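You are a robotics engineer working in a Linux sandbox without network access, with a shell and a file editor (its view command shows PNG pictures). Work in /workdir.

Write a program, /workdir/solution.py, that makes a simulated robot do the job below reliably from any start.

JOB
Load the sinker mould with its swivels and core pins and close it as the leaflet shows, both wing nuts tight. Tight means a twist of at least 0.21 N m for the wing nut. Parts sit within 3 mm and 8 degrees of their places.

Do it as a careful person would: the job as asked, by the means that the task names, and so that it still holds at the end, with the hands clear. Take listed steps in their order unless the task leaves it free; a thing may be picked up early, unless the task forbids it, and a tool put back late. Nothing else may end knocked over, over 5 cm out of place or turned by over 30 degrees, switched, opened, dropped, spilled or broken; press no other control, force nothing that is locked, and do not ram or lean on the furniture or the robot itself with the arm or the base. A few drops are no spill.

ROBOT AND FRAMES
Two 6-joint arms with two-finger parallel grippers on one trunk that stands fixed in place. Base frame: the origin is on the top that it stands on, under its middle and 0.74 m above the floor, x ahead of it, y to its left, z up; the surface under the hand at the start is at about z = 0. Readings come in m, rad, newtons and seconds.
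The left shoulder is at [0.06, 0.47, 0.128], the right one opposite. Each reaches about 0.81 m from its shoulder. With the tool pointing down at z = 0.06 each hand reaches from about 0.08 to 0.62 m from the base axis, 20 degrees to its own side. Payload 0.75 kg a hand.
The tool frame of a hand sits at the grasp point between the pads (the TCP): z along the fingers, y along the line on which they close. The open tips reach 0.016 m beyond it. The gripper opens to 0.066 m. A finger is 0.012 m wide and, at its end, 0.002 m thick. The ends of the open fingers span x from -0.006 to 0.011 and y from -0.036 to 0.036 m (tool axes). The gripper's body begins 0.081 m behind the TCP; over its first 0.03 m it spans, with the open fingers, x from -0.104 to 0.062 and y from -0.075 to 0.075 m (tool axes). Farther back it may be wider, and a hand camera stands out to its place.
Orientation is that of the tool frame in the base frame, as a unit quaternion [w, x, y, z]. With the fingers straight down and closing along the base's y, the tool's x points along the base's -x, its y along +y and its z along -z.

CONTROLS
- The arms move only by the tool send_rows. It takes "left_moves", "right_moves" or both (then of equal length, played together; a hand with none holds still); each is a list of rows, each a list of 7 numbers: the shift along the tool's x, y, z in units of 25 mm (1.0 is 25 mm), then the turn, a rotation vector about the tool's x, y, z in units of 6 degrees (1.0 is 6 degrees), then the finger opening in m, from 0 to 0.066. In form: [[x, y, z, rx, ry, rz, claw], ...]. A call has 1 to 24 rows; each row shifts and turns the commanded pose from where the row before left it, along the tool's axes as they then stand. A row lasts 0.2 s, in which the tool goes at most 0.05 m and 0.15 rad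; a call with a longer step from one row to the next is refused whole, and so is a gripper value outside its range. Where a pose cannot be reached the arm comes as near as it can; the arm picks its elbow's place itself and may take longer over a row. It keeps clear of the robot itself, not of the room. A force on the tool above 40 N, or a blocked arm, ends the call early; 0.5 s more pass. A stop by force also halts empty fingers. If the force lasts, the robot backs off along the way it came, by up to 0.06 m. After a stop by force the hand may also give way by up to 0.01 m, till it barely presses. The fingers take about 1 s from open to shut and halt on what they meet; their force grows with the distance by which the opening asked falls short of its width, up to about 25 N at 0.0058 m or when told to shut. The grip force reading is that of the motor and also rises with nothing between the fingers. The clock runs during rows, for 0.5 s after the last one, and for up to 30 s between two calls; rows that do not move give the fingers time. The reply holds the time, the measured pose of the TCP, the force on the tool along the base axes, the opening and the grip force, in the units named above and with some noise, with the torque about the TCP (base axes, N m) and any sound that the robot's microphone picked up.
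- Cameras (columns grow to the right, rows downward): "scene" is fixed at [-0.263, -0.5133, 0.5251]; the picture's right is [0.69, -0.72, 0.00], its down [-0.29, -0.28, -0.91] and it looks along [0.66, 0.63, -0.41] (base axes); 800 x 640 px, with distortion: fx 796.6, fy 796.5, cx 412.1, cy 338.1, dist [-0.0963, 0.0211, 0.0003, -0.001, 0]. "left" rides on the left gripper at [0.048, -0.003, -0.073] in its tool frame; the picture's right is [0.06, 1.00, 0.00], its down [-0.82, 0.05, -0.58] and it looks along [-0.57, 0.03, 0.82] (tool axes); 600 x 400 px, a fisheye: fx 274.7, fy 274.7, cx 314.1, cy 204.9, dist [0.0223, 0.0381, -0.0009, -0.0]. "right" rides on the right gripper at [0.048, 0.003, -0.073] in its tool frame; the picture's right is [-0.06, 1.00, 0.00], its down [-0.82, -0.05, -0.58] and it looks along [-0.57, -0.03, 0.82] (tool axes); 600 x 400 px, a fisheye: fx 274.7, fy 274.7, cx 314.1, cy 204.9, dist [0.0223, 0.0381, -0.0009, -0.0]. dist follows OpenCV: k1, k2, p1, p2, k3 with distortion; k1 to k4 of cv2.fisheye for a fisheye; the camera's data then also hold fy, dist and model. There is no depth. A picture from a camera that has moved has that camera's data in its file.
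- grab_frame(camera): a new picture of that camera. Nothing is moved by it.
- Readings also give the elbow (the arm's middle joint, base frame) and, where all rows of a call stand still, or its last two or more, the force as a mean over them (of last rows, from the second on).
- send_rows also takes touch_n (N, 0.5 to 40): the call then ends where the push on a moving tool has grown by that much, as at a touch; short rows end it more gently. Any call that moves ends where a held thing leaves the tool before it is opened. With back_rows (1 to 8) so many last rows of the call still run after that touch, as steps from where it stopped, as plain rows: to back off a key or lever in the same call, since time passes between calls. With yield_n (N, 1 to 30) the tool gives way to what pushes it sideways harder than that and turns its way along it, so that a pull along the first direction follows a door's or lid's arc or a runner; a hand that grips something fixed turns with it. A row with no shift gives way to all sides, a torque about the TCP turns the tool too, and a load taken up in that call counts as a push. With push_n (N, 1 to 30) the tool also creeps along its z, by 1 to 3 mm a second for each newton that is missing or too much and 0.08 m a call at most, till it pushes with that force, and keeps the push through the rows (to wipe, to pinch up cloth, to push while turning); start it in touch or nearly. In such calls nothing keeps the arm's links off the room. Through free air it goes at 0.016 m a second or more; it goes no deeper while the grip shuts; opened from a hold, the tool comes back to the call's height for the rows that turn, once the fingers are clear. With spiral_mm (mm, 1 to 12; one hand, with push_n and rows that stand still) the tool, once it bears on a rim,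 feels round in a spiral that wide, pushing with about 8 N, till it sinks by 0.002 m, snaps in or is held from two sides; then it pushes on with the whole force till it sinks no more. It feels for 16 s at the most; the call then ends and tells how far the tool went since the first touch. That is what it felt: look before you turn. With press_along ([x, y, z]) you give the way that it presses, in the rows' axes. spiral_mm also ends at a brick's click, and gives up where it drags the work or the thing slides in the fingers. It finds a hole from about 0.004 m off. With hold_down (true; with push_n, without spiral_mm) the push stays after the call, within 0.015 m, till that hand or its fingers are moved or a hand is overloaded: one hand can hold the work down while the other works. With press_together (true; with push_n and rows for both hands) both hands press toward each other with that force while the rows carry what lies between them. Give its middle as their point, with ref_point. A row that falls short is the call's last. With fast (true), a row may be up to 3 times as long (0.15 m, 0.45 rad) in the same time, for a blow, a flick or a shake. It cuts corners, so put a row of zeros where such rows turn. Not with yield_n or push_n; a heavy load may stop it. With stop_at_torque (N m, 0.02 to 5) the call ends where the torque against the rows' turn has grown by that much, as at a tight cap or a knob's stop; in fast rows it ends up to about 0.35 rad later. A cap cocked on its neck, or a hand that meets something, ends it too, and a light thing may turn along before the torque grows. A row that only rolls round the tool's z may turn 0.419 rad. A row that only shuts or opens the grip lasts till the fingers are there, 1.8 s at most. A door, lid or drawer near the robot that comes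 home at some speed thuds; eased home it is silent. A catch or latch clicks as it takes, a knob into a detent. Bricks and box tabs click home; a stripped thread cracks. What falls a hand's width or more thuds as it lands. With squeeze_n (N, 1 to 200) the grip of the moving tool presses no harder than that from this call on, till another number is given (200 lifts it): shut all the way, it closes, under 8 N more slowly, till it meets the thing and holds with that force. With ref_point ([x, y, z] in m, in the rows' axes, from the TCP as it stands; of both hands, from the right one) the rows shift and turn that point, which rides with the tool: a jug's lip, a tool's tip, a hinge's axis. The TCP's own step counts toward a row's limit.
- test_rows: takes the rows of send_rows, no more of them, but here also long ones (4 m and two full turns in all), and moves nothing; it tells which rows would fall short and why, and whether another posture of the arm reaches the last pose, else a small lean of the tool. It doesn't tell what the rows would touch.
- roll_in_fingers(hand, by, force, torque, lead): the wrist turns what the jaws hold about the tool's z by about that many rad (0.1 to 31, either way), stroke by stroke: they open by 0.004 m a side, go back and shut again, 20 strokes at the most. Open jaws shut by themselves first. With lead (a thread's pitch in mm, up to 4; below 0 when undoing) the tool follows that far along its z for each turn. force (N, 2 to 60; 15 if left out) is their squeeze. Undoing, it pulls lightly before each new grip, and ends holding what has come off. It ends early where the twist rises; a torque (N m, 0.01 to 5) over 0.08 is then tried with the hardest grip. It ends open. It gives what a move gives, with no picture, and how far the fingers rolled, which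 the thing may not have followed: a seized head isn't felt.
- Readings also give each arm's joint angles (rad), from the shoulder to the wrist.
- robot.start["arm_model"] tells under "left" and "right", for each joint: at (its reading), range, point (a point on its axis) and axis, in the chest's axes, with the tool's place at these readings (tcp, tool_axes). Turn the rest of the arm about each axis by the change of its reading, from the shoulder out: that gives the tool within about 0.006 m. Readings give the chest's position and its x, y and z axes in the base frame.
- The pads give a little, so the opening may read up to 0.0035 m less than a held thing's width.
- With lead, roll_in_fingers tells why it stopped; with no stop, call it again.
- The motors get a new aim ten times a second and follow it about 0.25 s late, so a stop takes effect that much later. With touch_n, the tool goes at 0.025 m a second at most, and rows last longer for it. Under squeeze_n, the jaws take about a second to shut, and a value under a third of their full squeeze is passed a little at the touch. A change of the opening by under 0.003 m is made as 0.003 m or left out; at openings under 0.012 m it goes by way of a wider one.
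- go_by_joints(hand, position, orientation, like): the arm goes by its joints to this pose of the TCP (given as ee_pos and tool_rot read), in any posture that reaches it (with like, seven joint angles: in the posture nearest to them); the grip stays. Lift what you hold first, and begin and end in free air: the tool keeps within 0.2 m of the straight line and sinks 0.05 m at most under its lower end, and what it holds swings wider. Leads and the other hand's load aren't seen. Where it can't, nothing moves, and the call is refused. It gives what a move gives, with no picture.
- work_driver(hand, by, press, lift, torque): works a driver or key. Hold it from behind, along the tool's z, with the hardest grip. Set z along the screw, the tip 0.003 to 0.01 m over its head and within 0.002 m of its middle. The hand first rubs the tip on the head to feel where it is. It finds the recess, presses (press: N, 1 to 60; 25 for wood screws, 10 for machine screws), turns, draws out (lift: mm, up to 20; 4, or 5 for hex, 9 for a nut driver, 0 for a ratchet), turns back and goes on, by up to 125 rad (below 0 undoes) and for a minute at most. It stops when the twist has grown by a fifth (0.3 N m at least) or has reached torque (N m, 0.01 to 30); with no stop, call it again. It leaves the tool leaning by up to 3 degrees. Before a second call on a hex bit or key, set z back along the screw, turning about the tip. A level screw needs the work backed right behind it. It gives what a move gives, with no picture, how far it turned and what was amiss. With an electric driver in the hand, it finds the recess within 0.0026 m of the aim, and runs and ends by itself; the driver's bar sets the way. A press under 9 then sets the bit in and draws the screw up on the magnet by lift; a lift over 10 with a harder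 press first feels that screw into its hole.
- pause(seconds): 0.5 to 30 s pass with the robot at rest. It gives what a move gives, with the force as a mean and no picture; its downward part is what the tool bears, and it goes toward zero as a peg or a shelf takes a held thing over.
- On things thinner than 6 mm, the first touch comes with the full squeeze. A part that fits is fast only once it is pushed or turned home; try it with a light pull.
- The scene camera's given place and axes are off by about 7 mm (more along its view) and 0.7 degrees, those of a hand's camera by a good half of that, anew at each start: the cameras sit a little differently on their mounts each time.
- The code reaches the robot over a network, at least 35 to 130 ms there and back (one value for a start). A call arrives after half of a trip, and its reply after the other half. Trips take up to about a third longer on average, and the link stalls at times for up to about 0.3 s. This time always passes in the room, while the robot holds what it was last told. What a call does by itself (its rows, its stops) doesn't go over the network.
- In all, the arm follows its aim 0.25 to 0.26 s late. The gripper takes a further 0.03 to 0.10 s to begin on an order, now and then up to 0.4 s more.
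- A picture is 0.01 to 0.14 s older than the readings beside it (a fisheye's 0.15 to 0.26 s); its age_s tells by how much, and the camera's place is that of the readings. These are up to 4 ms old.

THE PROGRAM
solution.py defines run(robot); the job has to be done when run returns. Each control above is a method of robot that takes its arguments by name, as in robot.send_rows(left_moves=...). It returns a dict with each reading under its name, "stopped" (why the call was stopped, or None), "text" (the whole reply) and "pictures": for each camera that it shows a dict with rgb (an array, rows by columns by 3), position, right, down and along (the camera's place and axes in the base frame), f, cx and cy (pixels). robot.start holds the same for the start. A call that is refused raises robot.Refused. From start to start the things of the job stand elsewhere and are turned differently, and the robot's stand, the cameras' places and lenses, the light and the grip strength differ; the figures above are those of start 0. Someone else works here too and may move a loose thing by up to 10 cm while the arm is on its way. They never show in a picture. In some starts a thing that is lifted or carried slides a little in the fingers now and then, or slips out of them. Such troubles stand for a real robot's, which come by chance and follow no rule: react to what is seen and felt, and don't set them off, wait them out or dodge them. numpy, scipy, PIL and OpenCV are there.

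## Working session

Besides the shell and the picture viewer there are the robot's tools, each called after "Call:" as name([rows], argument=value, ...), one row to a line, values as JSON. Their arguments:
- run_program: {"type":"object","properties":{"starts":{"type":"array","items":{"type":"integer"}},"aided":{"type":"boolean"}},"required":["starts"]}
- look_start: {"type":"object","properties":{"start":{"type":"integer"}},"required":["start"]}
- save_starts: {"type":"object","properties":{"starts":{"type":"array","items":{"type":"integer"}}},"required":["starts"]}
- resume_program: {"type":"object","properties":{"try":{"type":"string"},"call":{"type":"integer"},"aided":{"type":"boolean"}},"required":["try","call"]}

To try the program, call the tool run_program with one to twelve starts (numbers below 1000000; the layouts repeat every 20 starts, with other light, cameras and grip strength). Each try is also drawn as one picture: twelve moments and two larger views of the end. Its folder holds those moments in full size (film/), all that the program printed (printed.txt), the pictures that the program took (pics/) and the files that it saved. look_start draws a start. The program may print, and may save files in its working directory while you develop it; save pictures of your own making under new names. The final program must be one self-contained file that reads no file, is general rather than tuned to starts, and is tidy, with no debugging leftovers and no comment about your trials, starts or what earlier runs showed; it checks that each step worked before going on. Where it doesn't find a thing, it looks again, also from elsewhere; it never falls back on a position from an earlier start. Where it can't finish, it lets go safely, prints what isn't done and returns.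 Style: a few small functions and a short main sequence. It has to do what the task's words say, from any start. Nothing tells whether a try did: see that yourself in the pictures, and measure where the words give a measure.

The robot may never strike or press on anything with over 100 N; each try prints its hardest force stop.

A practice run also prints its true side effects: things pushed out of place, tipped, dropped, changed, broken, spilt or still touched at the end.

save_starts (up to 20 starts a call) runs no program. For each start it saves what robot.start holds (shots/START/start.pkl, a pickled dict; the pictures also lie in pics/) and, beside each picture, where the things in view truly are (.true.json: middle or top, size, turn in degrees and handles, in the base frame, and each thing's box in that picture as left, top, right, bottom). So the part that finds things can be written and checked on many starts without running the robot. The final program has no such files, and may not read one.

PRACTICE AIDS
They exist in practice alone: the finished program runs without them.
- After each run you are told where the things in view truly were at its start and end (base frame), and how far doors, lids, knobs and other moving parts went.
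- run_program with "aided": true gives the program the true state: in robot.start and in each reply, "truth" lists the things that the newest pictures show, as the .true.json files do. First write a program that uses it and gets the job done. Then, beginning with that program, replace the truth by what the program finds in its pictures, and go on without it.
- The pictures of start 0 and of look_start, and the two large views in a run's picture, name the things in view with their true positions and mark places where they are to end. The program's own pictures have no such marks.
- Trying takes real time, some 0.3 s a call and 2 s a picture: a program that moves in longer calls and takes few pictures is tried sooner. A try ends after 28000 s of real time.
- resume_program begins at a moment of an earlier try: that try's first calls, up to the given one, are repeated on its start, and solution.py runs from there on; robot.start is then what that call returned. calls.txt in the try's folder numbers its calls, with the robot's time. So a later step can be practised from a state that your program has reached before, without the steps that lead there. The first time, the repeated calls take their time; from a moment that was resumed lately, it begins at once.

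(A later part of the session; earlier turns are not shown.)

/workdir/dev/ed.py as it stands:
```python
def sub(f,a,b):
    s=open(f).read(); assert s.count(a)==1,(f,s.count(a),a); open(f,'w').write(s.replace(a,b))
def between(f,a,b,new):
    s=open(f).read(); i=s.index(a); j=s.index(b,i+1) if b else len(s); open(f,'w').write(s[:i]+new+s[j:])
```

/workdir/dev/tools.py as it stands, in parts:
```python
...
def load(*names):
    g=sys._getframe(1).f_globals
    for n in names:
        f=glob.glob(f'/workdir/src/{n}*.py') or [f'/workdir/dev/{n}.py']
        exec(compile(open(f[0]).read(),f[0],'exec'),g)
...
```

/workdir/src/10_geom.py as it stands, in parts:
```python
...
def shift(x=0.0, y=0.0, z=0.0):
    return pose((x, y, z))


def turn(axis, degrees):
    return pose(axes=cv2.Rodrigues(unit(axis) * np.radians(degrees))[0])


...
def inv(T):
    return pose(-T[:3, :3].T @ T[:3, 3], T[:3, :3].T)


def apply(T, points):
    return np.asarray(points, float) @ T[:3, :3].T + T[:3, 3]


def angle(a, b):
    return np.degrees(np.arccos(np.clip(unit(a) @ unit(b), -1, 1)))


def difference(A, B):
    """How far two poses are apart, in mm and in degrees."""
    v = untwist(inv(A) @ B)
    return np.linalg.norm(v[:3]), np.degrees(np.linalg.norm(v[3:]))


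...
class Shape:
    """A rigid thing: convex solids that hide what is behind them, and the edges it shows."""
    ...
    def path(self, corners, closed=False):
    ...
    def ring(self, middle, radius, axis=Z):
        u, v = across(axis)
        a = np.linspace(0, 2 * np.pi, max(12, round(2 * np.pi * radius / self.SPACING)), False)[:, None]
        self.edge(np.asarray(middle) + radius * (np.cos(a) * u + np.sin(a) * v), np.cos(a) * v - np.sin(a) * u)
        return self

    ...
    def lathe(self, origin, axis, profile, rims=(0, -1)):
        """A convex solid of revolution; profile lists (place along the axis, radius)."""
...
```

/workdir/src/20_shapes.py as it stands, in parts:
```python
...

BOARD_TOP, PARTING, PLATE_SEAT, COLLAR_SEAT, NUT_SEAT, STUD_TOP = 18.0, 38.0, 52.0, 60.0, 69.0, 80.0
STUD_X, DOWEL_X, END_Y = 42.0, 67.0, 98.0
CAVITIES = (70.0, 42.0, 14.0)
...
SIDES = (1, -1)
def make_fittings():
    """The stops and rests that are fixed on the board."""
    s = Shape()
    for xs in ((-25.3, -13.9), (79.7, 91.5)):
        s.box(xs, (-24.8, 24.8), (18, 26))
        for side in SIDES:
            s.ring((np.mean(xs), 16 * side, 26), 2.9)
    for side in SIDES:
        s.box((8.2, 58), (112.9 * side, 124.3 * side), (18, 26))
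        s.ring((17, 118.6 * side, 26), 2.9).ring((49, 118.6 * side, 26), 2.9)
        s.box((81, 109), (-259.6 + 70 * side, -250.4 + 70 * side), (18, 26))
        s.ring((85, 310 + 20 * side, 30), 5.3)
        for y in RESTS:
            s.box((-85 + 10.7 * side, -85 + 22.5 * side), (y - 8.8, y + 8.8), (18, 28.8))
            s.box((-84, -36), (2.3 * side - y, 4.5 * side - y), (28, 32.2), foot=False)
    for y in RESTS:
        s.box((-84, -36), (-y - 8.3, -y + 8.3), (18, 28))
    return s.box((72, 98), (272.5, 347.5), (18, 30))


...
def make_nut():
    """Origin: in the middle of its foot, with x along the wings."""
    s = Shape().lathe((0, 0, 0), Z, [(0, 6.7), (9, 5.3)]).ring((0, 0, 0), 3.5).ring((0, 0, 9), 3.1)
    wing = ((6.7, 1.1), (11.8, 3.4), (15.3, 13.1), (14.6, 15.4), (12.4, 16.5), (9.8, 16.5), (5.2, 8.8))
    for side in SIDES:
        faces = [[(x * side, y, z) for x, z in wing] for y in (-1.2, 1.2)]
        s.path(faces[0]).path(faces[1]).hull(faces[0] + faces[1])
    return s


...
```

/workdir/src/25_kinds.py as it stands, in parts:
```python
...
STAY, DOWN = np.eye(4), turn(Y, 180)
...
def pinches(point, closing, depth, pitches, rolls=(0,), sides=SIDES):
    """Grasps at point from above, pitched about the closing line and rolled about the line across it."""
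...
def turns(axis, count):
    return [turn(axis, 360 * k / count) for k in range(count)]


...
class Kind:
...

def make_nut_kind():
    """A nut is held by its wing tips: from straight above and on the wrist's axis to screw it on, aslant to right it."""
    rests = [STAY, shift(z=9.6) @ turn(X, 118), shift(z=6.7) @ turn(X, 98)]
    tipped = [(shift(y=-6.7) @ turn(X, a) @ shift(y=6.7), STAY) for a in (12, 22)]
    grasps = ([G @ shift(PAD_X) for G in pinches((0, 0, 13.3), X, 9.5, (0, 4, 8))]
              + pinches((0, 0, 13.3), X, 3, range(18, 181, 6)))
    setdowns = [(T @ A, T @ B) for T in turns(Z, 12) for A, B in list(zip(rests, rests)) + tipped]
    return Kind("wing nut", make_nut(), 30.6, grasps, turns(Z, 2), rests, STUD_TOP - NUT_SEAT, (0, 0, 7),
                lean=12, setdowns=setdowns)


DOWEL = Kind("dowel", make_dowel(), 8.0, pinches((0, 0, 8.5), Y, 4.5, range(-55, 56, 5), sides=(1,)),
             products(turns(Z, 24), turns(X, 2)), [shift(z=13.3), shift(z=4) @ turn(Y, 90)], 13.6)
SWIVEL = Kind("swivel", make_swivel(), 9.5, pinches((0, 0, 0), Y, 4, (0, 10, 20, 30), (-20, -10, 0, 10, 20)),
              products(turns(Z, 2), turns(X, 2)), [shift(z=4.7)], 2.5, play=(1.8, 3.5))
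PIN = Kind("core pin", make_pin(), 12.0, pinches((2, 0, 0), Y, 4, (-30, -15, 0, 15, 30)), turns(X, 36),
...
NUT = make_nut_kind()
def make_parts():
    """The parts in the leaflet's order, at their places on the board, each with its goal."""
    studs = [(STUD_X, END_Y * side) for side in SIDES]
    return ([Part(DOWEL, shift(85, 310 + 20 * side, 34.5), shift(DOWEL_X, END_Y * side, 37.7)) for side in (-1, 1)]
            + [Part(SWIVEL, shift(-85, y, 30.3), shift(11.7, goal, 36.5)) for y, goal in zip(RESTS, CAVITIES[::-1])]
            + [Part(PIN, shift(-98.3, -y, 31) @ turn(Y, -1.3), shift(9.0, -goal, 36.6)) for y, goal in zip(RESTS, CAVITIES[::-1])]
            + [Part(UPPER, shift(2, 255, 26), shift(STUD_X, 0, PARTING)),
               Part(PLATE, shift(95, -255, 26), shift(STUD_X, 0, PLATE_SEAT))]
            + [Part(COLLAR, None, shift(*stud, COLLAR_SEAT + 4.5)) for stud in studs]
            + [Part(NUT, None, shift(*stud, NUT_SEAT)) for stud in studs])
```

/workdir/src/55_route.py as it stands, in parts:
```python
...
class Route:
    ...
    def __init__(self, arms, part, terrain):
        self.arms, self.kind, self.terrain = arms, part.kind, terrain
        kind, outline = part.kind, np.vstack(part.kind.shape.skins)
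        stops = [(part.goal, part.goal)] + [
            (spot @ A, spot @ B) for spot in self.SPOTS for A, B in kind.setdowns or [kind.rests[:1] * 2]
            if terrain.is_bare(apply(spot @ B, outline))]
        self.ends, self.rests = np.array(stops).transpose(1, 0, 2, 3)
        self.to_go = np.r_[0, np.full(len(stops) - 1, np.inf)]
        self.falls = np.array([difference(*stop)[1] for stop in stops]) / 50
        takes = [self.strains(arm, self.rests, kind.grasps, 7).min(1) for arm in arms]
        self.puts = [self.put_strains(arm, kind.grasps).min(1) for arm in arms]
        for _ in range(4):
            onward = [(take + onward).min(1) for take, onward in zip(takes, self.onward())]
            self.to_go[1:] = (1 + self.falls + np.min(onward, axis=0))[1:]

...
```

```bash
cd /workdir && cat src/30_vision.py src/35_terrain.py src/40_kinematics.py src/45_gauge.py; cat dev/plantest.py dev/smoke.py dev/ed.py dev/summ.sh build.py
```

```text
# -------------------------------------------------------------------- vision

CHANNELS = np.array([[0.33, 0.9, -0.6], [0.34, 0, 1.2], [0.33, -0.9, -0.6]], np.float32)


class Picture:
    """One camera picture with its lens, prepared for finding edges."""

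    def __init__(self, shot):
        self.rgb = np.asarray(shot["rgb"], np.uint8)
        self.size = np.array(self.rgb.shape[1::-1])
        self.focal = np.array([shot["f"], shot.get("fy", shot["f"])])
        self.centre = np.array([shot["cx"], shot["cy"]]) - 0.5
        self.dist = np.asarray(shot.get("dist", np.zeros(5)), float)
        self.fisheye = shot.get("model") == "fisheye"
        axes = Rotation.from_matrix(np.c_[shot["right"], shot["down"], shot["along"]]).as_matrix()
        self.told = pose(1000 * np.asarray(shot["position"]), axes)
        self.camera = self.told
        self.screens = []
        column, row = np.meshgrid(*map(np.arange, self.size))
        off_axis = np.hypot((column - self.centre[0]) / self.focal[0], (row - self.centre[1]) / self.focal[1])
        self.frame = np.pad((off_axis < 1.08)[6:-6, 6:-6], 6).astype(np.uint8)
        self.clear = self.frame
        self.light = cv2.GaussianBlur(self.rgb.mean(2, dtype=np.float32), (0, 0), 3) + 12
        self.gradients = {}

    def to_pixels(self, points):
        """Pixels of points that are given in the camera's own frame."""
        if self.fisheye:
            r = np.hypot(points[..., 0], points[..., 1]) + 1e-9
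            a = np.arctan2(r, points[..., 2])
            scale = a * np.polyval(np.r_[self.dist[3::-1], 1], a * a) / r
        else:
            depth = np.maximum(points[..., 2], 1e-3)
            r2 = np.minimum((points[..., 0] ** 2 + points[..., 1] ** 2) / depth ** 2, 2)
            scale = (1 + r2 * (self.dist[0] + r2 * self.dist[1])) / depth
        return points[..., :2] * scale[..., None] * self.focal + self.centre

    def project(self, points):
        return self.to_pixels(apply(inv(self.camera), points))

    def rays(self, pixels):
        """Directions, in the frame that the camera is placed in, of the rays through pixels."""
        lens = np.array([[self.focal[0], 0, self.centre[0]], [0, self.focal[1], self.centre[1]], [0, 0, 1]])
        flat = np.asarray(pixels, float).reshape(-1, 1, 2)
        flat = (cv2.fisheye.undistortPoints(flat, lens, self.dist[:4]) if self.fisheye
                else cv2.undistortPoints(flat, lens, self.dist))[:, 0]
        return unit(np.c_[flat, np.ones(len(flat))]) @ self.camera[:3, :3].T

    def on_level(self, pixels, z):
        rays, eye = self.rays(pixels), self.camera[:3, 3]
        return eye + rays * (z - eye[2]) / rays[:, 2:]

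    def cover(self, things, grown=3):
        """The pixels that the (shape, pose) pairs in things take up."""
        mask = np.zeros_like(self.frame)
        for shape, T in things:
            for skin in shape.skins:
                local = apply(inv(self.camera) @ T, skin)
                local = local[local[:, 2] > 0.15 * np.hypot(local[:, 0], local[:, 1])]
                if len(local) > 2:
                    cv2.fillConvexPoly(mask, cv2.convexHull(self.to_pixels(local).round().astype(np.int32)), 1)
        return cv2.dilate(mask, np.ones((2 * grown + 1,) * 2, np.uint8))

    def screen(self, things):
        """Notes what rides with the camera and blocks its view."""
        self.screens = [(shape, inv(self.camera) @ T) for shape, T in things]
        self.clear = self.frame & ~self.cover(things)

    def gradient(self, blur):
        """Gradients along columns and rows of the brightness and of two colour channels."""
        if blur not in self.gradients:
            mixed = cv2.GaussianBlur(self.rgb.astype(np.float32) @ CHANNELS, (0, 0), blur)
            mixed[..., 1:] = cv2.GaussianBlur(mixed[..., 1:], (0, 0), 0.6)
            self.gradients[blur] = [cv2.Sobel(mixed, -1, *d, scale=np.hypot(blur, 1) / 8) for d in ((1, 0), (0, 1))]
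        return self.gradients[blur]

    def contrast(self, pixels, normals, blur, lit_at=None):
        """How clearly an edge with these normals runs through these pixels, from 0 to 1."""
        gx, gy = (sample(g, pixels) for g in self.gradient(blur))
        nx, ny = normals[..., :1], normals[..., 1:]
        over = np.linalg.norm(gx * nx + gy * ny, axis=-1)
        along = np.linalg.norm(gy * nx - gx * ny, axis=-1)
        light = sample(self.light, pixels if lit_at is None else lit_at)
        strength = np.maximum((over - 0.7 * along) / light - 0.008, 0)
        return strength / (strength + 0.05)


def sample(image, pixels):
    if pixels.size == 0:
        return np.zeros(pixels.shape[:-1] + image.shape[2:], image.dtype)
    spots = pixels.reshape(-1, pixels.shape[-2], 2).astype(np.float32)
    values = cv2.remap(image, spots, None, cv2.INTER_LINEAR, borderMode=cv2.BORDER_REPLICATE)
    return values.reshape(pixels.shape[:-1] + image.shape[2:])


def visible_edges(picture, things, others=(), mask=None):
    """Edge points and tangents of the (shape, pose) pairs in things that show within mask, past the others."""
    eye, points, tangents = picture.camera[:3, 3], [], []
    for shape, T in things:
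        p, t = shape.edges(apply(inv(T), eye))
        points.append(apply(T, p))
        tangents.append(t @ T[:3, :3].T)
    points, tangents = np.vstack(points), np.vstack(tangents)
    pixels = picture.project(points)
    side_on = np.abs((unit(points - eye) * tangents).sum(1)) < 0.97
    keep = np.flatnonzero((sample(picture.clear if mask is None else mask, pixels) > 0) & side_on)
    for group, grown in ((others, 0.3), (things, -0.15)):
        for shape, T in group:
            keep = keep[~shape.hides(apply(inv(T), eye), apply(inv(T), points[keep]), grown)]
    heading = picture.project(points[keep] + 0.1 * tangents[keep]) - pixels[keep]
    cells = np.c_[pixels[keep] // 3, np.arctan2(heading[:, 1], heading[:, 0]) % np.pi // 0.8]
    keep = keep[np.unique(cells, axis=0, return_index=True)[1]]
    return points[keep], tangents[keep]


def image_edges(picture, points, tangents):
    """Pixels and unit normals of edge points that are given in the camera's frame."""
    pixels = picture.to_pixels(points)
    heading = unit(picture.to_pixels(points + 0.1 * tangents) - pixels)
    return pixels, heading[..., ::-1] * (-1, 1)


def edge_score(picture, points, tangents, motions, blur, mask):
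    """Mean contrast under the edge points for each of several motions of them."""
    scores = []
    for chunk in np.array_split(inv(picture.camera) @ np.asarray(motions), len(motions) // 200 + 1):
        turned = chunk[:, :3, :3].transpose(0, 2, 1)
        pixels, normals = image_edges(picture, points @ turned + chunk[:, None, :3, 3], tangents @ turned)
        scores.append((picture.contrast(pixels, normals, blur) * sample(mask, pixels)).mean(1))
    return np.concatenate(scores)


def edge_offsets(picture, pixels, normals, reach):
    """For each edge point the offset along its normal to the likeliest edge, and its contrast."""
    steps = np.arange(-np.ceil(reach) - 1, np.ceil(reach) + 1.1, 0.5)
    profile = picture.contrast(pixels[:, None] + steps[:, None] * normals[:, None], normals[:, None],
                               0.7 if reach < 4 else 1.2, pixels[:, None])
    before, here, after = profile[:, :-2], profile[:, 1:-1], profile[:, 2:]
    peaks = np.where((here >= before) & (here > after), here, 0)
    best = (peaks * np.exp(-(steps[1:-1] / reach) ** 2)).argmax(1)[:, None]
    wide = np.pad(profile, ((0, 0), (1, 1)), mode="edge")
    b, h, a = (np.take_along_axis(wide, best + k, 1)[:, 0] for k in (0, 2, 4))
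    fine = np.clip((b - a) / np.minimum(2 * (b - 2 * h + a), -1e-6), -0.5, 0.5)
    return steps[best[:, 0] + 1] + fine, np.take_along_axis(peaks, best, 1)[:, 0]


def edge_equations(picture, points, tangents, frame, reach):
    """Normal equations for the twist, taken in frame, that lays the points on the picture's edges.

    Also gives the share of the points that lie on an edge, in the direction where it is least.
    """
    if len(points) == 0:
        return np.zeros((6, 6)), np.zeros(6), 0.0
    to_camera = inv(picture.camera)
    local = apply(to_camera, points)
    pixels, normals = image_edges(picture, local, tangents @ to_camera[:3, :3].T)
    offsets, strength = edge_offsets(picture, pixels, normals, reach)
    weights = strength * np.clip(1 - (offsets / (1.2 * reach)) ** 2, 0, 1) ** 2 / max(1.0, reach / 1.5) ** 2
    axes = (to_camera @ frame)[:3, :3]
    slope = np.stack([((picture.to_pixels(local + 0.01 * a) - pixels) * normals).sum(1) / 0.01 for a in axes.T], 1)
    J = np.c_[slope, np.cross(apply(inv(frame), points), slope)]
    matched = normals[(strength > 0.2) & (np.abs(offsets) < 1.2)]
    shares = np.linalg.eigvals(np.linalg.solve(normals.T @ normals + np.eye(2), matched.T @ matched)).real
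    return (J.T * weights) @ J, (J.T * weights) @ offsets, shares.min()


def fit_edges(views, start, sigma, reaches=(6, 4, 3, 2, 1.5, 1.5), prior=None):
    """Refines the pose of a thing on its edges.

    views lists (picture, points, tangents) with the edges in the thing's frame; sigma gives how far
    (mm along and degrees about the thing's axes) it may be from prior. Returns the pose, the share
    of the points that lie on an edge, and the pose's information matrix.
    """
    T, prior = start, start if prior is None else prior
    stiffness = np.diag(1 / np.r_[sigma[:3], np.radians(sigma[3:])] ** 2)
    for reach in reaches:
        H, g, matched = stiffness.copy(), stiffness @ untwist(inv(T) @ prior), 0
        for picture, points, tangents in views:
            dH, dg, share = edge_equations(picture, apply(T, points), tangents @ T[:3, :3].T, T, reach)
            H, g, matched = H + dH, g + dg, matched + share * len(points)
        T = T @ twist(np.linalg.solve(H, g))
    return T, matched / max(1, sum(len(view[1]) for view in views)), H


# ------------------------------------------------------------------- terrain

class Terrain:
    """A height map of the table, one cell to the mm, and copies of it grown by several margins."""

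    CORNER, CELLS = np.array([-460, -760]), (860, 1520)
    MARGINS = (0, 1, 2, 4, 7, 12, 20)

    def __init__(self, things):
        heights = np.zeros(self.CELLS, np.float32)
        for shape, T in things:
            for (planes, _, _), skin in zip(shape.hulls, shape.skins):
                self.raise_to(heights, planes @ inv(T), apply(T, skin))
        self.heights = heights
        self.grown = np.array([cv2.dilate(heights, np.ones((2 * m + 1,) * 2, np.uint8)) + m for m in self.MARGINS])

    def raise_to(self, heights, planes, skin):
        low, high = self.cell(skin.min(0)), self.cell(skin.max(0)) + 1
        cells = np.stack(np.meshgrid(*map(np.arange, low, high), indexing="ij"), -1) + self.CORNER
        room = 0.2 - cells @ planes[:, :2].T - planes[:, 3]
        slope = np.where(np.abs(planes[:, 2]) < 1e-4, 1e-4, planes[:, 2])
        top, bottom = (room / slope)[..., slope > 0].min(-1), (room / slope)[..., slope < 0].max(-1)
        window = heights[low[0]:high[0], low[1]:high[1]]
        np.maximum(window, np.where(top > bottom, top - 0.2, 0), out=window)

    def cell(self, points):
        return np.clip(np.rint(points[..., :2] - self.CORNER).astype(int), 0, np.subtract(self.CELLS, 1))

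    def height(self, points):
        return self.heights[tuple(np.moveaxis(self.cell(points), -1, 0))]

    def is_bare(self, points):
        """Whether nothing stands on the board under or near these points."""
        i, j = self.cell(points).T
        return self.grown[5, i, j].max() < BOARD_TOP + self.MARGINS[5] + 1 and self.heights[i, j].min() > 1

    def crowding(self, points, levels):
        """How deep the points reach into the margins of these levels, at worst, for each set of points."""
        i, j = np.moveaxis(self.cell(points), -1, 0)
        return np.maximum(self.grown[np.minimum(levels, len(self.MARGINS) - 1), i, j] - points[..., 2], 0).max(-1)


def hand_points(opening):
    """Points on the hand's outside in the tool's frame, and the level of margin that each needs."""
    points, levels = [], []
    for back, level in ((0, 0), (2, 0), (5, 0), (9, 1), (14, 1), (20, 2), (28, 2), (37, 2), (48, 3), (60, 3), (75, 3)):
        xs = np.linspace(-1.1 - 0.37 * min(back, 75), min(8.3 + 0.21 * back, 22), 4 + back // 8)
        for y in np.linspace(0.1 * back, 2 + 0.46 * back, 2 + back // 14):
            points += [(x, side * (y + opening / 2), TIP_Z - back) for x in xs for side in SIDES]
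        levels += [level] * (len(points) - len(levels))
    points += [(x, y, -81) for x in np.linspace(-40, 62, 9) for y in np.linspace(-75, 75, 12)]
    points += [(x, y, -86) for x in np.linspace(-104, -50, 5) for y in np.linspace(-40, 40, 7)]
    points += [(x, y, -115) for x in (-104, -20, 62) for y in (-45, 0, 45)]
    points += [(45 * np.cos(a), 45 * np.sin(a), z) for a in np.arange(8) * np.pi / 4 for z in (-150, -200, -230)]
    return np.array(points), np.array(levels + [3] * (len(points) - len(levels)))


# ---------------------------------------------------------------- kinematics
# Joints: waist, shoulder, elbow, forearm roll, wrist pitch, wrist roll. Poses are taken from the shoulder.

UPPER_ARM, FOREARM, HAND, REACH = np.array([59.55, 0, 300]), 300.0, 199.75, 603.5
TOOL_AXES = np.array([[0.0, 0, 1], [0, 1, 0], [-1, 0, 0]])
LIMITS = np.array([(-3.0, 3.0), (-0.45, 1.19), (-1.18, 1.45), (-2.3, 2.3), (0.25, 2.15), (-3.0, 3.0)])


def rotations(axis, angles):
    return Rotation.from_rotvec(np.reshape(angles, (-1, 1)) * axis).as_matrix().reshape(np.shape(angles) + (3, 3))


def linkage(joints):
    """The elbow, the wrist and the tool's pose for one or many sets of joint angles."""
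    q = np.moveaxis(np.asarray(joints, float), -1, 0)
    R = rotations(Z, q[0]) @ rotations(Y, q[1])
    elbow = R @ UPPER_ARM
    R = R @ rotations(Y, q[2])
    wrist = elbow + FOREARM * R[..., 0]
    R = R @ rotations(X, q[3]) @ rotations(Y, q[4]) @ rotations(X, q[5]) @ TOOL_AXES
    T = np.zeros(R.shape[:-2] + (4, 4))
    T[..., :3, :3], T[..., :3, 3], T[..., 3, 3] = R, wrist + HAND * R[..., 2], 1
    return elbow, wrist, T


def forward(joints):
    return linkage(joints)[2]


def backward(T):
    """Joint angles for one or many tool poses; beyond reach they give the elbow just past its limit."""
    wrist = T[..., :3, 3] - HAND * T[..., :3, 2]
    d, upper = np.linalg.norm(wrist, axis=-1), np.linalg.norm(UPPER_ARM)
    waist, rise = np.arctan2(wrist[..., 1], wrist[..., 0]), np.arcsin(wrist[..., 2] / d)
    d = np.minimum(d, REACH)
    at_shoulder, at_wrist = (np.arccos(np.clip((a * a + d * d - b * b) / (2 * a * d), -1, 1))
                             for a, b in ((upper, FOREARM), (FOREARM, upper)))
    shoulder, dip = np.arctan2(UPPER_ARM[2], UPPER_ARM[0]) - rise - at_shoulder, at_wrist - rise
    W = np.swapaxes(rotations(Z, waist) @ rotations(Y, dip), -1, -2) @ T[..., :3, :3] @ TOOL_AXES.T
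    return np.stack([waist, shoulder, dip - shoulder, np.arctan2(W[..., 1, 0], -W[..., 2, 0]),
< truncated lines 285-314 >
...ist((47.8, -2.9, -73.5, -0.4901, -0.4613, 1.4605)),
          "right": twist((47.7, 2.9, -73.9, -0.4695, -0.4980, 1.5752))}


def find_mount(side, pictures, openings):
    """Where the camera sits on the hand, from the edges of the fingers at several openings."""
    views = []
    for picture, opening in zip(pictures, openings):
        picture.camera, fingers = MOUNTS[side], fingers_at(np.eye(4), opening)
        views.append((picture, np.vstack([apply(T, s.points) for s, T in fingers]),
                      np.vstack([s.tangents for s, _ in fingers])))
    motions = np.array([shift(x, y, z) for x in np.arange(-12, 12.1, 1.5) for y in np.arange(-9, 9.1, 1.5)
                        for z in range(-14, 15, 2)])
    scores = sum(edge_score(*view, motions, 2.5, view[0].frame) for view in views)
    T, share, _ = fit_edges(views, motions[scores.argmax()], (4, 3, 4, 0.25, 0.25, 0.25), prior=np.eye(4))
    return inv(T) @ MOUNTS[side], share


class Gauge:
    """A Kalman filter for where an arm stands in the board's frame and what its joint readings lack."""

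    SPREAD = np.r_[12, 12, 5, 0.006, 0.006, 0.02, 0.005, 0.02, 0.02, 0.04, 0.04, 0.04]
    DRIFT = np.r_[0.5, 0.5, 0.5, np.full(3, 5e-4), np.full(6, 1.5e-3)]

    def __init__(self, stand, mount):
        self.stand, self.mount, self.offsets = stand, mount, np.zeros(6)
        self.covariance = np.diag(self.SPREAD ** 2)
        self.last = None

    def camera(self, reading, change=np.zeros(12)):
        return self.stand @ twist(change[:6]) @ forward(reading + self.offsets + change[6:]) @ self.mount

    def slopes(self, reading, change=np.zeros(12)):
        """The camera's twist, in its own frame, for a change in each entry of the state."""
        back = inv(self.camera(reading, change))
        return np.array([untwist(back @ self.camera(reading, change + d)) for d in 1e-5 * np.eye(12)]).T / 1e-5

    def loosen(self, amount):
        self.covariance = self.covariance + amount * np.diag(self.DRIFT ** 2)

    def guesses(self, picture, reading, things):
        """Changes of the state that are worth refining: the best of a grid over its doubt."""
        picture.camera = self.camera(reading)
        points, tangents = visible_edges(picture, things)
        if len(points) < 20:
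            return []
        chosen = np.random.default_rng(0).permutation(len(points))[:300]
        points, tangents = points[chosen], tangents[chosen]
        root, slopes = np.linalg.cholesky(self.covariance), self.slopes(reading)
        local = apply(inv(picture.camera), points)
        flows = [(picture.to_pixels(apply(twist(0.01 * v), local)) - picture.to_pixels(local)).ravel() / 0.01
                 for v in (slopes @ root).T]
        directions, spreads, _ = np.linalg.svd(np.array(flows) / np.sqrt(len(points)), full_matrices=False)
        counts = np.minimum(np.floor(2.6 * spreads[:4] / 5), (50, 12, 4, 2)).astype(int)
        grid = np.stack(np.meshgrid(*[np.arange(-n, n + 1) * 5.0 for n in counts]), -1).reshape(-1, 4)
        grid = grid[np.linalg.norm(grid / spreads[:4], axis=1) < 3.3]
        changes = (grid / spreads[:4]) @ (root @ directions[:, :4]).T
        motions = picture.camera @ twists(-changes @ slopes.T) @ inv(picture.camera)
        scores, best = edge_score(picture, points, tangents, motions, 2.5, picture.clear), []
        while len(best) < 3 and scores.max() > 0:
            best.append(scores.argmax())
            scores[np.linalg.norm(grid - grid[best[-1]], axis=1) < 9] = 0
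        return list(changes[best])

    def refine(self, picture, reading, things, change, rounds):
        stiffness = np.linalg.inv(self.covariance)
        for reaches in rounds:
            picture.camera = self.camera(reading, change)
            points, tangents = visible_edges(picture, things)
            slopes = self.slopes(reading, change)
            for reach in reaches:
                picture.camera = self.camera(reading, change)
                H, g, share = edge_equations(picture, points, tangents, picture.camera, reach)
                H = stiffness + slopes.T @ H @ slopes
                change = change + np.linalg.solve(H, -slopes.T @ g - stiffness @ change)
        return share, change, H

    def match(self, picture, reading, things):
        """The share of edges that the best fit explains, its change of state and its information."""
        fits = [self.refine(picture, reading, things, change, ((8, 6, 5, 4), (4, 3, 3, 2, 2, 1.5, 1.5)))
                for change in self.guesses(picture, reading, things)]
        return max(fits, key=lambda fit: fit[0], default=(0, np.zeros(12), None))

    def update(self, picture, reading, things, needed=0.45):
        """Places the picture's camera by the things that it shows, and learns from that."""
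        self.loosen(0.05 + (0 if self.last is None else min(np.linalg.norm(reading - self.last), 1.5)))
        self.last = reading
        share, change, H = self.match(picture, reading, things)
        if share >= needed:
            self.stand, self.offsets = self.stand @ twist(change[:6]), self.offsets + change[6:]
            self.covariance = np.linalg.inv(H)
        picture.camera = self.camera(reading)
        return share
import sys; sys.path.insert(0,'/workdir/dev')
from tools import *
load('10','20','25','30','35','40','45','50','55','60','65','70')
class R: pass
YB={0:110,18:110,5:60,17:-40,13:-90}
def fake(st):
    r=R(); r.start=pickle.load(open(f'/workdir/shots/{st%20}/start.pkl','rb')); c=Cell(r)
    for a in c.arms: a.gauge.stand=shift(-360,-YB.get(st%20,10))@a.shoulder
    return c
def desc(a,T): q=a.joints_for(T); return 'tilt %2d el %5.2f r %4.1f %4.1f %4.1f'%(angle(T[:3,2],-Z),q[2],q[3],q[4],q[5])
def chain(c,p):
    for k in range(5):
        t=time.time(); r=Route(c.arms,p,c.terrain(p))
        try: a,p.pose,g,w=r.first_grasp(p.pose); a.held=inv(g); end,rest,final=r.destination(a,True)
        except Trouble as e: print(e); break
        print('%-11s %-5s w%.0f'%(p.kind.name,a.side,w),desc(a,p.pose@g),'|',desc(a,end@g),final or (*end[:2,3].round().tolist(),round(angle(end[:3,2],Z))),'%.1fs'%(time.time()-t)); p.pose=rest if end is not rest else shift(*end[:2,3],18)@NUT.rests[1]
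        if final: break
if __name__=='__main__':
  for st in map(int,sys.argv[1:]):
    c=fake(st); print('start',st)
    for p in c.parts[:10]: chain(c,p)
    for p,T in zip(c.parts[10:],(shift(28,-140,22.5),shift(3,-200,22.5),shift(40,-337,18)@turn(Z,30)@NUT.rests[1],pose((68.7,-401.5,5.1),Rotation.from_matrix(np.array([[-.67,-.68,.28],[.57,-.23,.79],[-.48,.69,.54]]).T).as_matrix()))): p.pose=T; chain(c,p)
# offline smoke test: a kinematic robot that shows stored pictures; only catches crashes
import sys,os,pickle,numpy as np
os.makedirs('/tmp/smoke',exist_ok=True); os.chdir('/tmp/smoke')
g={}; exec(compile(open('/workdir/solution.py').read(),'solution.py','exec'),g)
import ast,builtins
tree=ast.parse(open('/workdir/solution.py').read())
names={n.id for n in ast.walk(tree) if isinstance(n,ast.Name) and isinstance(n.ctx,ast.Load)}
bound={n.id for n in ast.walk(tree) if isinstance(n,ast.Name) and not isinstance(n.ctx,ast.Load)}|{a.arg for a in ast.walk(tree) if isinstance(a,ast.arg)}|{n.name for n in ast.walk(tree) if isinstance(n,(ast.FunctionDef,ast.ExceptHandler))}
print('undefined:',names-bound-set(g)-set(dir(builtins)))
attrs={n.attr for n in ast.walk(tree) if isinstance(n,ast.Attribute) and isinstance(n.value,ast.Name) and n.value.id in('self','cell','arm','part','kind','route','terrain','picture') and isinstance(n.ctx,ast.Load)}
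known={n.attr for n in ast.walk(tree) if isinstance(n,ast.Attribute) and not isinstance(n.ctx,ast.Load)}|bound
print('unknown attrs:',attrs-known)
defs={n.name for n in ast.walk(tree) if isinstance(n,ast.FunctionDef)}|{n.id for s in tree.body if isinstance(s,ast.Assign) for n in ast.walk(s) if isinstance(n,ast.Name) and isinstance(n.ctx,ast.Store)}
print('unused:',{d for d in defs-names-{n.attr for n in ast.walk(tree) if isinstance(n,ast.Attribute)} if not d.startswith('__')})
def sub(f,a,b):
    s=open(f).read(); assert s.count(a)==1,(f,s.count(a),a); open(f,'w').write(s.replace(a,b))
def between(f,a,b,new):
    s=open(f).read(); i=s.index(a); j=s.index(b,i+1) if b else len(s); open(f,'w').write(s[:i]+new+s[j:])
#!/bin/bash
# summ.sh runs/NNN : short digest of each log
for d in $1_start*; do echo "== $d"; awk '
$2=="PECK"{printf "%s ",$NF; next}
$2=="==="{printf "\n%s %s/%s ",$1,$4,($5~/left|right/?$5:$6); next}
$2=="=" && $0~/False/{printf "(spot) "; next}
$2~/SEATED/{s=$0; sub(/.*\[/,"[",s); gsub(/  +/," ",s); printf "%s %s",($2=="SEATED"?"ok":"NOT"),s; next}
$2~/TROUBLE|SLID|WIGGLE|TILTED|STOPPED|SOUND|NUT|Traceback/{s=$0; printf "<%s> ",substr(s,1,90); next}
END{print ""}' $d/log.txt; done
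import sys,glob
parts=sorted(glob.glob('/workdir/src/*.py'))
out=''.join(open(p).read() for p in parts)
for a in sys.argv[1:]:
    out+='\n\n'+(a if '=' in a else open(f'/workdir/dev/{a}.py').read())
open('/workdir/solution.py','w').write(out)
compile(out,'solution.py','exec'); print(len(out.splitlines()),'lines')
```

View /workdir/start0/pics/000_scene.png

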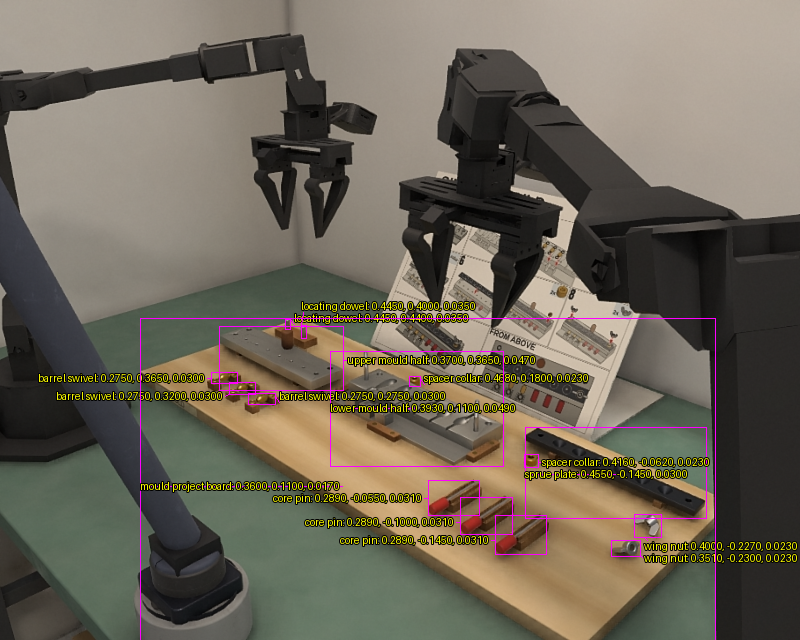

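```bash
cd /workdir && ls shots/7 shots/7/pics; python3 - <<'E'
import json,glob
for s in range(20):
    seen={}
    for f in sorted(glob.glob(f'shots/{s}/pics/*.true.json')):
        d=json.load(open(f)); d=d if isinstance(d,list) else d.get('things',d)
        for t in d:
            if 'nut' in t['name']: seen[tuple(t['centre'])]=t
    if s==7: print(list(seen.values())[0])
    print(s,[(t['centre'],t.get('tilt')) for t in seen.values()])
E
cat dev/tools.py | head -60
```

```text
shots/7:
pics
start.pkl

shots/7/pics:
000_left.json
000_left.png
000_left.true.json
000_right.json
000_right.png
000_right.true.json
000_scene.json
000_scene.png
000_scene.true.json
0 [([0.4, -0.227, 0.023], 118), ([0.351, -0.23, 0.023], 118)]
1 [([0.409, -0.347, 0.023], 118), ([0.326, -0.355, 0.023], 118)]
2 [([0.356, -0.386, 0.009], 0), ([0.416, -0.266, 0.023], 118)]
3 [([0.329, -0.343, 0.023], 118), ([0.414, -0.278, 0.023], 118)]
4 [([0.499, -0.323, 0.023], 118), ([0.326, -0.295, 0.023], 118)]
5 [([0.359, -0.22, 0.023], 118), ([0.385, -0.275, 0.027], 0)]
6 [([0.425, -0.385, 0.01], 58), ([0.325, -0.296, 0.023], 118)]
{'name': 'wing nut', 'centre': [0.556, -0.347, 0.006], 'size': [0.031, 0.014, 0.017], 'yaw': 24.0, 'tilt': 98, 'foot_top_z': [-0.006, 0.017], 'box': [682, 229, 696, 249]}
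7 [([0.556, -0.347, 0.006], 98), ([0.402, -0.273, 0.023], 118)]
8 [([0.5, -0.346, 0.023], 118), ([0.348, -0.367, 0.023], 129)]
9 [([0.3, -0.304, 0.023], 118), ([0.337, -0.347, 0.023], 118)]
10 [([0.334, -0.29, 0.023], 118), ([0.268, -0.422, 0.006], 98)]
11 [([0.334, -0.279, 0.023], 118), ([0.41, -0.295, 0.023], 118)]
12 [([0.519, -0.323, 0.012], 65), ([0.333, -0.334, 0.023], 118)]
13 [([0.36, -0.406, 0.023], 118), ([0.312, -0.397, 0.023], 118)]
14 [([0.36, -0.231, 0.023], 118), ([0.301, -0.361, 0.023], 121)]
15 [([0.408, -0.273, 0.023], 118), ([0.31, -0.316, 0.023], 118)]
16 [([0.414, -0.342, 0.023], 118), ([0.498, -0.331, 0.023], 118)]
17 [([0.33, -0.383, 0.023], 118), ([0.397, -0.33, 0.023], 118)]
18 [([0.55, -0.174, 0.009], 0), ([0.344, -0.213, 0.023], 118)]
19 [([0.305, -0.322, 0.023], 118), ([0.526, -0.278, 0.006], 98)]
import sys,pickle,glob,json,time
sys.path.insert(0,'/workdir/dev')
from plot import *
def load(*names):
    g=sys._getframe(1).f_globals
    for n in names:
        f=glob.glob(f'/workdir/src/{n}*.py') or [f'/workdir/dev/{n}.py']
        exec(compile(open(f[0]).read(),f[0],'exec'),g)
np.set_printoptions(precision=2,suppress=True,linewidth=170)
def shot(path):
    d=json.load(open(path[:-4]+'.json')); d['rgb']=cv2.imread(path)[...,::-1].copy(); return d
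def overlay(pic,groups,scale=2,crop=None,gamma=0.8,r=1):
    im=(255*(pic.rgb[...,::-1]/255.)**gamma).astype(np.uint8)
    x0,y0,x1,y1=[int(v) for v in (crop or (0,0,*pic.size))]
    x0=max(x0,0);y0=max(y0,0)
    im=cv2.resize(im[y0:y1,x0:x1],None,fx=scale,fy=scale,interpolation=cv2.INTER_CUBIC)
    for P,c in zip(groups,[(0,255,0),(255,0,255),(255,255,0),(0,0,255),(255,0,0)]*9):
        if len(P)==0: continue
        uv=pic.project(P) if np.shape(P)[-1]==3 else np.array(P)
        for u in (uv-(x0,y0)+0.5)*scale-0.5:
            if np.abs(u).max()<1e4: cv2.circle(im,(int(u[0]*16),int(u[1]*16)),int(r*12),c,-1,cv2.LINE_AA,4)
    return im
def ortho(pic,origin,u,v,ur,vr,k=8,step=5,gamma=0.8):
    """image of plane origin+a*u+b*v ; a horizontal in ur, b vertical (up) in vr"""
    a=np.linspace(ur[0],ur[1],int(abs(ur[1]-ur[0])*k));b=np.linspace(vr[1],vr[0],int(abs(vr[1]-vr[0])*k))
    A,B=np.meshgrid(a,b); P=np.array(origin)+A[...,None]*u+B[...,None]*v
    im=cv2.remap(pic.rgb[...,::-1].copy(),pic.project(P).astype(np.float32),None,cv2.INTER_CUBIC)
    im=(255*(im/255.)**gamma).astype(np.uint8); o=im.copy()
    for t in range(-400,400,step):
        i=np.abs(a-t).argmin(); j=np.abs(b-t).argmin()
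        if 0<i<len(a)-1:
            cv2.line(o,(i,0),(i,len(b)),(0,255,255) if t%10==0 else (255,255,0),1)
            if t%10==0: cv2.putText(im,str(t),(i-10,12),0,.45,(0,255,0)); cv2.putText(o,str(t),(i-10,12),0,.45,(0,255,0))
        if 0<j<len(b)-1:
            cv2.line(o,(0,j),(len(a),j),(0,255,255) if t%10==0 else (255,255,0),1)
            if t%10==0: cv2.putText(im,str(t),(0,j+4),0,.45,(0,255,0)); cv2.putText(o,str(t),(0,j+4),0,.45,(0,255,0))
    return cv2.addWeighted(im,.75,o,.25,0)
def getviews(g,f='/workdir/dev/views.pkl'):
    V=pickle.load(open(f,'rb'))
    for v in V:
        v['pic']=g['Picture'](v['shot']); v['pic'].camera=v['camera']
    return V
def best_views(g,V,point,normal,n=3,half=20,u=None,v=None):
    sc=[]
    u_,v_=g['across'](np.array(normal,float))
    for w in V:
        pic=w['pic']; eye=pic.camera[:3,3]; P=np.array(point)+np.array([(a*u_+b*v_)*half for a in np.linspace(-1,1,5) for b in np.linspace(-1,1,5)])
        ok=pic.inside(pic.project(P))
        for s,T in g['fingers_at'](pic.camera@g['inv'](w['mount']),w['w']): ok&=~s.hides(g['apply'](g['inv'](T),eye),g['apply'](g['inv'](T),P),0)
        d=eye-point; sc.append(ok.mean()**3*max(0,g['unit'](d)@normal)**2/np.linalg.norm(d))
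    return [V[i] for i in np.argsort(sc)[::-1][:n]]
def runviews(g,d,lo=0,hi=10**9):
    V=[]; N=[int(f[-8:-4]) for f in sorted(glob.glob(d+'/v*.pkl'))]
    P=sorted([f for f in glob.glob(d+'/pics/*.png') if '/000_' not in f],key=lambda f:int(f.split('/')[-1].split('_')[0]))
    F=dict(zip(N[::-1],P[::-1]))
    for f in sorted(glob.glob(d+'/v*.pkl')):
        n=int(f[-8:-4])
        if not lo<=n<=hi: continue
        v=pickle.load(open(f,'rb')); v['n']=n; v['file']=F[n]; V.append(v)
    return V
```

```bash
cd /workdir && python3 - <<'E'
import sys; sys.path.insert(0,'dev')
from tools import *
load('10')
a=np.linspace(0,2*np.pi,24,False)
wing = ((6.8, 1.0), (12.1, 3.3), (15.6, 13.2), (14.8, 15.4), (12.3, 16.8), (9.7, 16.7), (5.6, 8.8))
for th in (1.0,1.2):
  P=np.vstack([np.c_[r*np.cos(a),r*np.sin(a),z+0*a] for z,r in ((0,6.8),(9,5.7))]+[[(x*s,y,z) for x,z in wing for s in (1,-1) for y in (-th,th)]])
  H=ConvexHull(P); com=np.array([0,0,6.6]); out=set()
  for eq,simp in zip(H.equations,H.simplices):
    n=eq[:3]; d=-(n@com+eq[3]); p=com+d*n
    w=np.linalg.lstsq(np.vstack([P[simp].T,np.ones(3)]),np.r_[p,1],rcond=None)[0]
    if w.min()>-0.03: out.add((round(angle(-n,Z),1),round(abs(np.degrees(np.arcsin(n[0]))),1),round(-eq[3],2),round(d,2)))
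  print(th,sorted(out))
E
```

```text
1.0 [(np.float64(0.0), np.float64(0.0), np.float64(-0.0), np.float64(6.6)), (np.float64(96.9), np.float64(7.4), np.float64(6.69), np.float64(5.9)), (np.float64(97.0), np.float64(15.4), np.float64(6.75), np.float64(5.95)), (np.float64(111.4), np.float64(7.0), np.float64(8.54), np.float64(6.14)), (np.float64(121.1), np.float64(0.0), np.float64(9.53), np.float64(6.12)), (np.float64(180.0), np.float64(0.0), np.float64(16.8), np.float64(10.2))]
1.2 [(np.float64(0.0), np.float64(0.0), np.float64(-0.0), np.float64(6.6)), (np.float64(96.9), np.float64(7.4), np.float64(6.69), np.float64(5.9)), (np.float64(97.0), np.float64(14.6), np.float64(6.75), np.float64(5.95)), (np.float64(120.0), np.float64(0.0), np.float64(9.43), np.float64(6.14)), (np.float64(180.0), np.float64(0.0), np.float64(16.8), np.float64(10.2))]
```

```bash
cd /workdir && cp -r src /tmp/src_bak1 && python3 - <<'E'
import sys; sys.path.insert(0,'dev')
from ed import *
# ---- shapes / kinds
f='src/20_shapes.py'
between(f,'    s = Shape().lathe((0, 0, 0), Z, [(0, 6.7)','    for side in SIDES:\n        faces','''    s = Shape().lathe((0, 0, 0), Z, [(0, 6.8), (9, 5.7)]).ring((0, 0, 0), 3.2).ring((0, 0, 9), 3.5)
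    wing = ((6.8, 1.0), (12.1, 3.3), (15.6, 13.2), (14.8, 15.4), (12.3, 16.8), (9.7, 16.7), (5.6, 8.8))
''')
sub(f,'BOARD_TOP, PARTING, PLATE_SEAT, COLLAR_SEAT, NUT_SEAT, STUD_TOP = 18.0, 38.0, 52.0, 60.0, 69.0, 80.0\n',
 'BOARD_TOP, PARTING, PLATE_SEAT, COLLAR_SEAT, NUT_SEAT, THREAD_TOP, STUD_TOP = 18.0, 38.0, 52.0, 60.0, 69.0, 75.0, 80.0\n')
f='src/25_kinds.py'
between(f,'def make_nut_kind','DOWEL = Kind','''def make_nut_kind():
    """A nut is held by its wing tips. One that lies is turned up so far that it falls on its foot when let go."""
    tips, lying = (0, 0, 13.2), shift(z=9.5) @ turn(X, 118)
    rests = [STAY, lying] + [shift(z=6.9) @ turn(X, 97.5) @ turn(Z, roll) for roll in (-13.5, 13.5)]
    grasps = pinches(tips, X, 6, (0, 10, 20, 30)) + pinches(tips, X, 3, range(45, 181, 15))
    for pitch in range(0, 26, 5):
        point = apply(lying, tips) + apply(turn(X, pitch), (0, pitch / 12, 0))
        grasps += [inv(lying) @ G for G in pinches(point, X, 3 - pitch / 21, [pitch])]
    tipped = [(shift(0, -6.8, 1) @ turn(X, a) @ shift(y=6.8), STAY) for a in (15, 25, 31, 37)]
    setdowns = [(T @ A, T @ B) for T in turns(Z, 12) for A, B in [(STAY, STAY), (lying, lying)] + tipped]
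    return Kind("wing nut", make_nut(), 30.8, grasps, turns(Z, 2), rests, STUD_TOP - THREAD_TOP, (0, 0, 7), (2.5, 12),
                lean=35, setdowns=setdowns)


''')
sub(f,'shift(*stud, NUT_SEAT))','shift(*stud, THREAD_TOP))')
f='src/55_route.py'
sub(f,'''        self.falls = np.array([difference(*stop)[1] for stop in stops]) / 50
''','''        falls = np.array([difference(*stop)[1] for stop in stops])
''')
sub(f,'(1 + self.falls + np.min(onward, axis=0))[1:]','(1 + falls / 50 + np.maximum(falls - 30, 0) / 10 + np.min(onward, axis=0))[1:]')
E
python3 - <<'E'
import sys; sys.path.insert(0,'/workdir/dev')
from tools import *
load('10','20','25')
L=NUT.rests[1]
for G in NUT.grasps[-12:]:
    T=L@G; c=apply(T,[(-1.1,0,14.6),(8.3,0,14.6)]); print(round(angle(T[:3,2],-Z)),round(angle(G[:3,2],-Z)),c[:,2],apply(inv(G),(0,0,13.2)))
E
```

```text
0 118 [0.3 0.3] [ 3.4  0.  11.6]
0 118 [0.3 0.3] [ 3.4  0.  11.6]
5 113 [0.2  1.01] [ 2.98  0.   11.84]
5 113 [0.98 0.16] [ 3.82  0.   11.84]
10 108 [0.18 1.81] [ 2.57  0.   12.08]
10 108 [1.74 0.11] [ 4.23  0.   12.08]
15 103 [0.25 2.69] [ 2.15  0.   12.31]
15 103 [2.58 0.15] [ 4.65  0.   12.31]
20 98 [0.41 3.62] [ 1.73  0.   12.55]
20 98 [3.49 0.27] [ 5.07  0.   12.55]
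25 93 [0.64 4.61] [ 1.32  0.   12.79]
25 93 [4.45 0.47] [ 5.48  0.   12.79]
```

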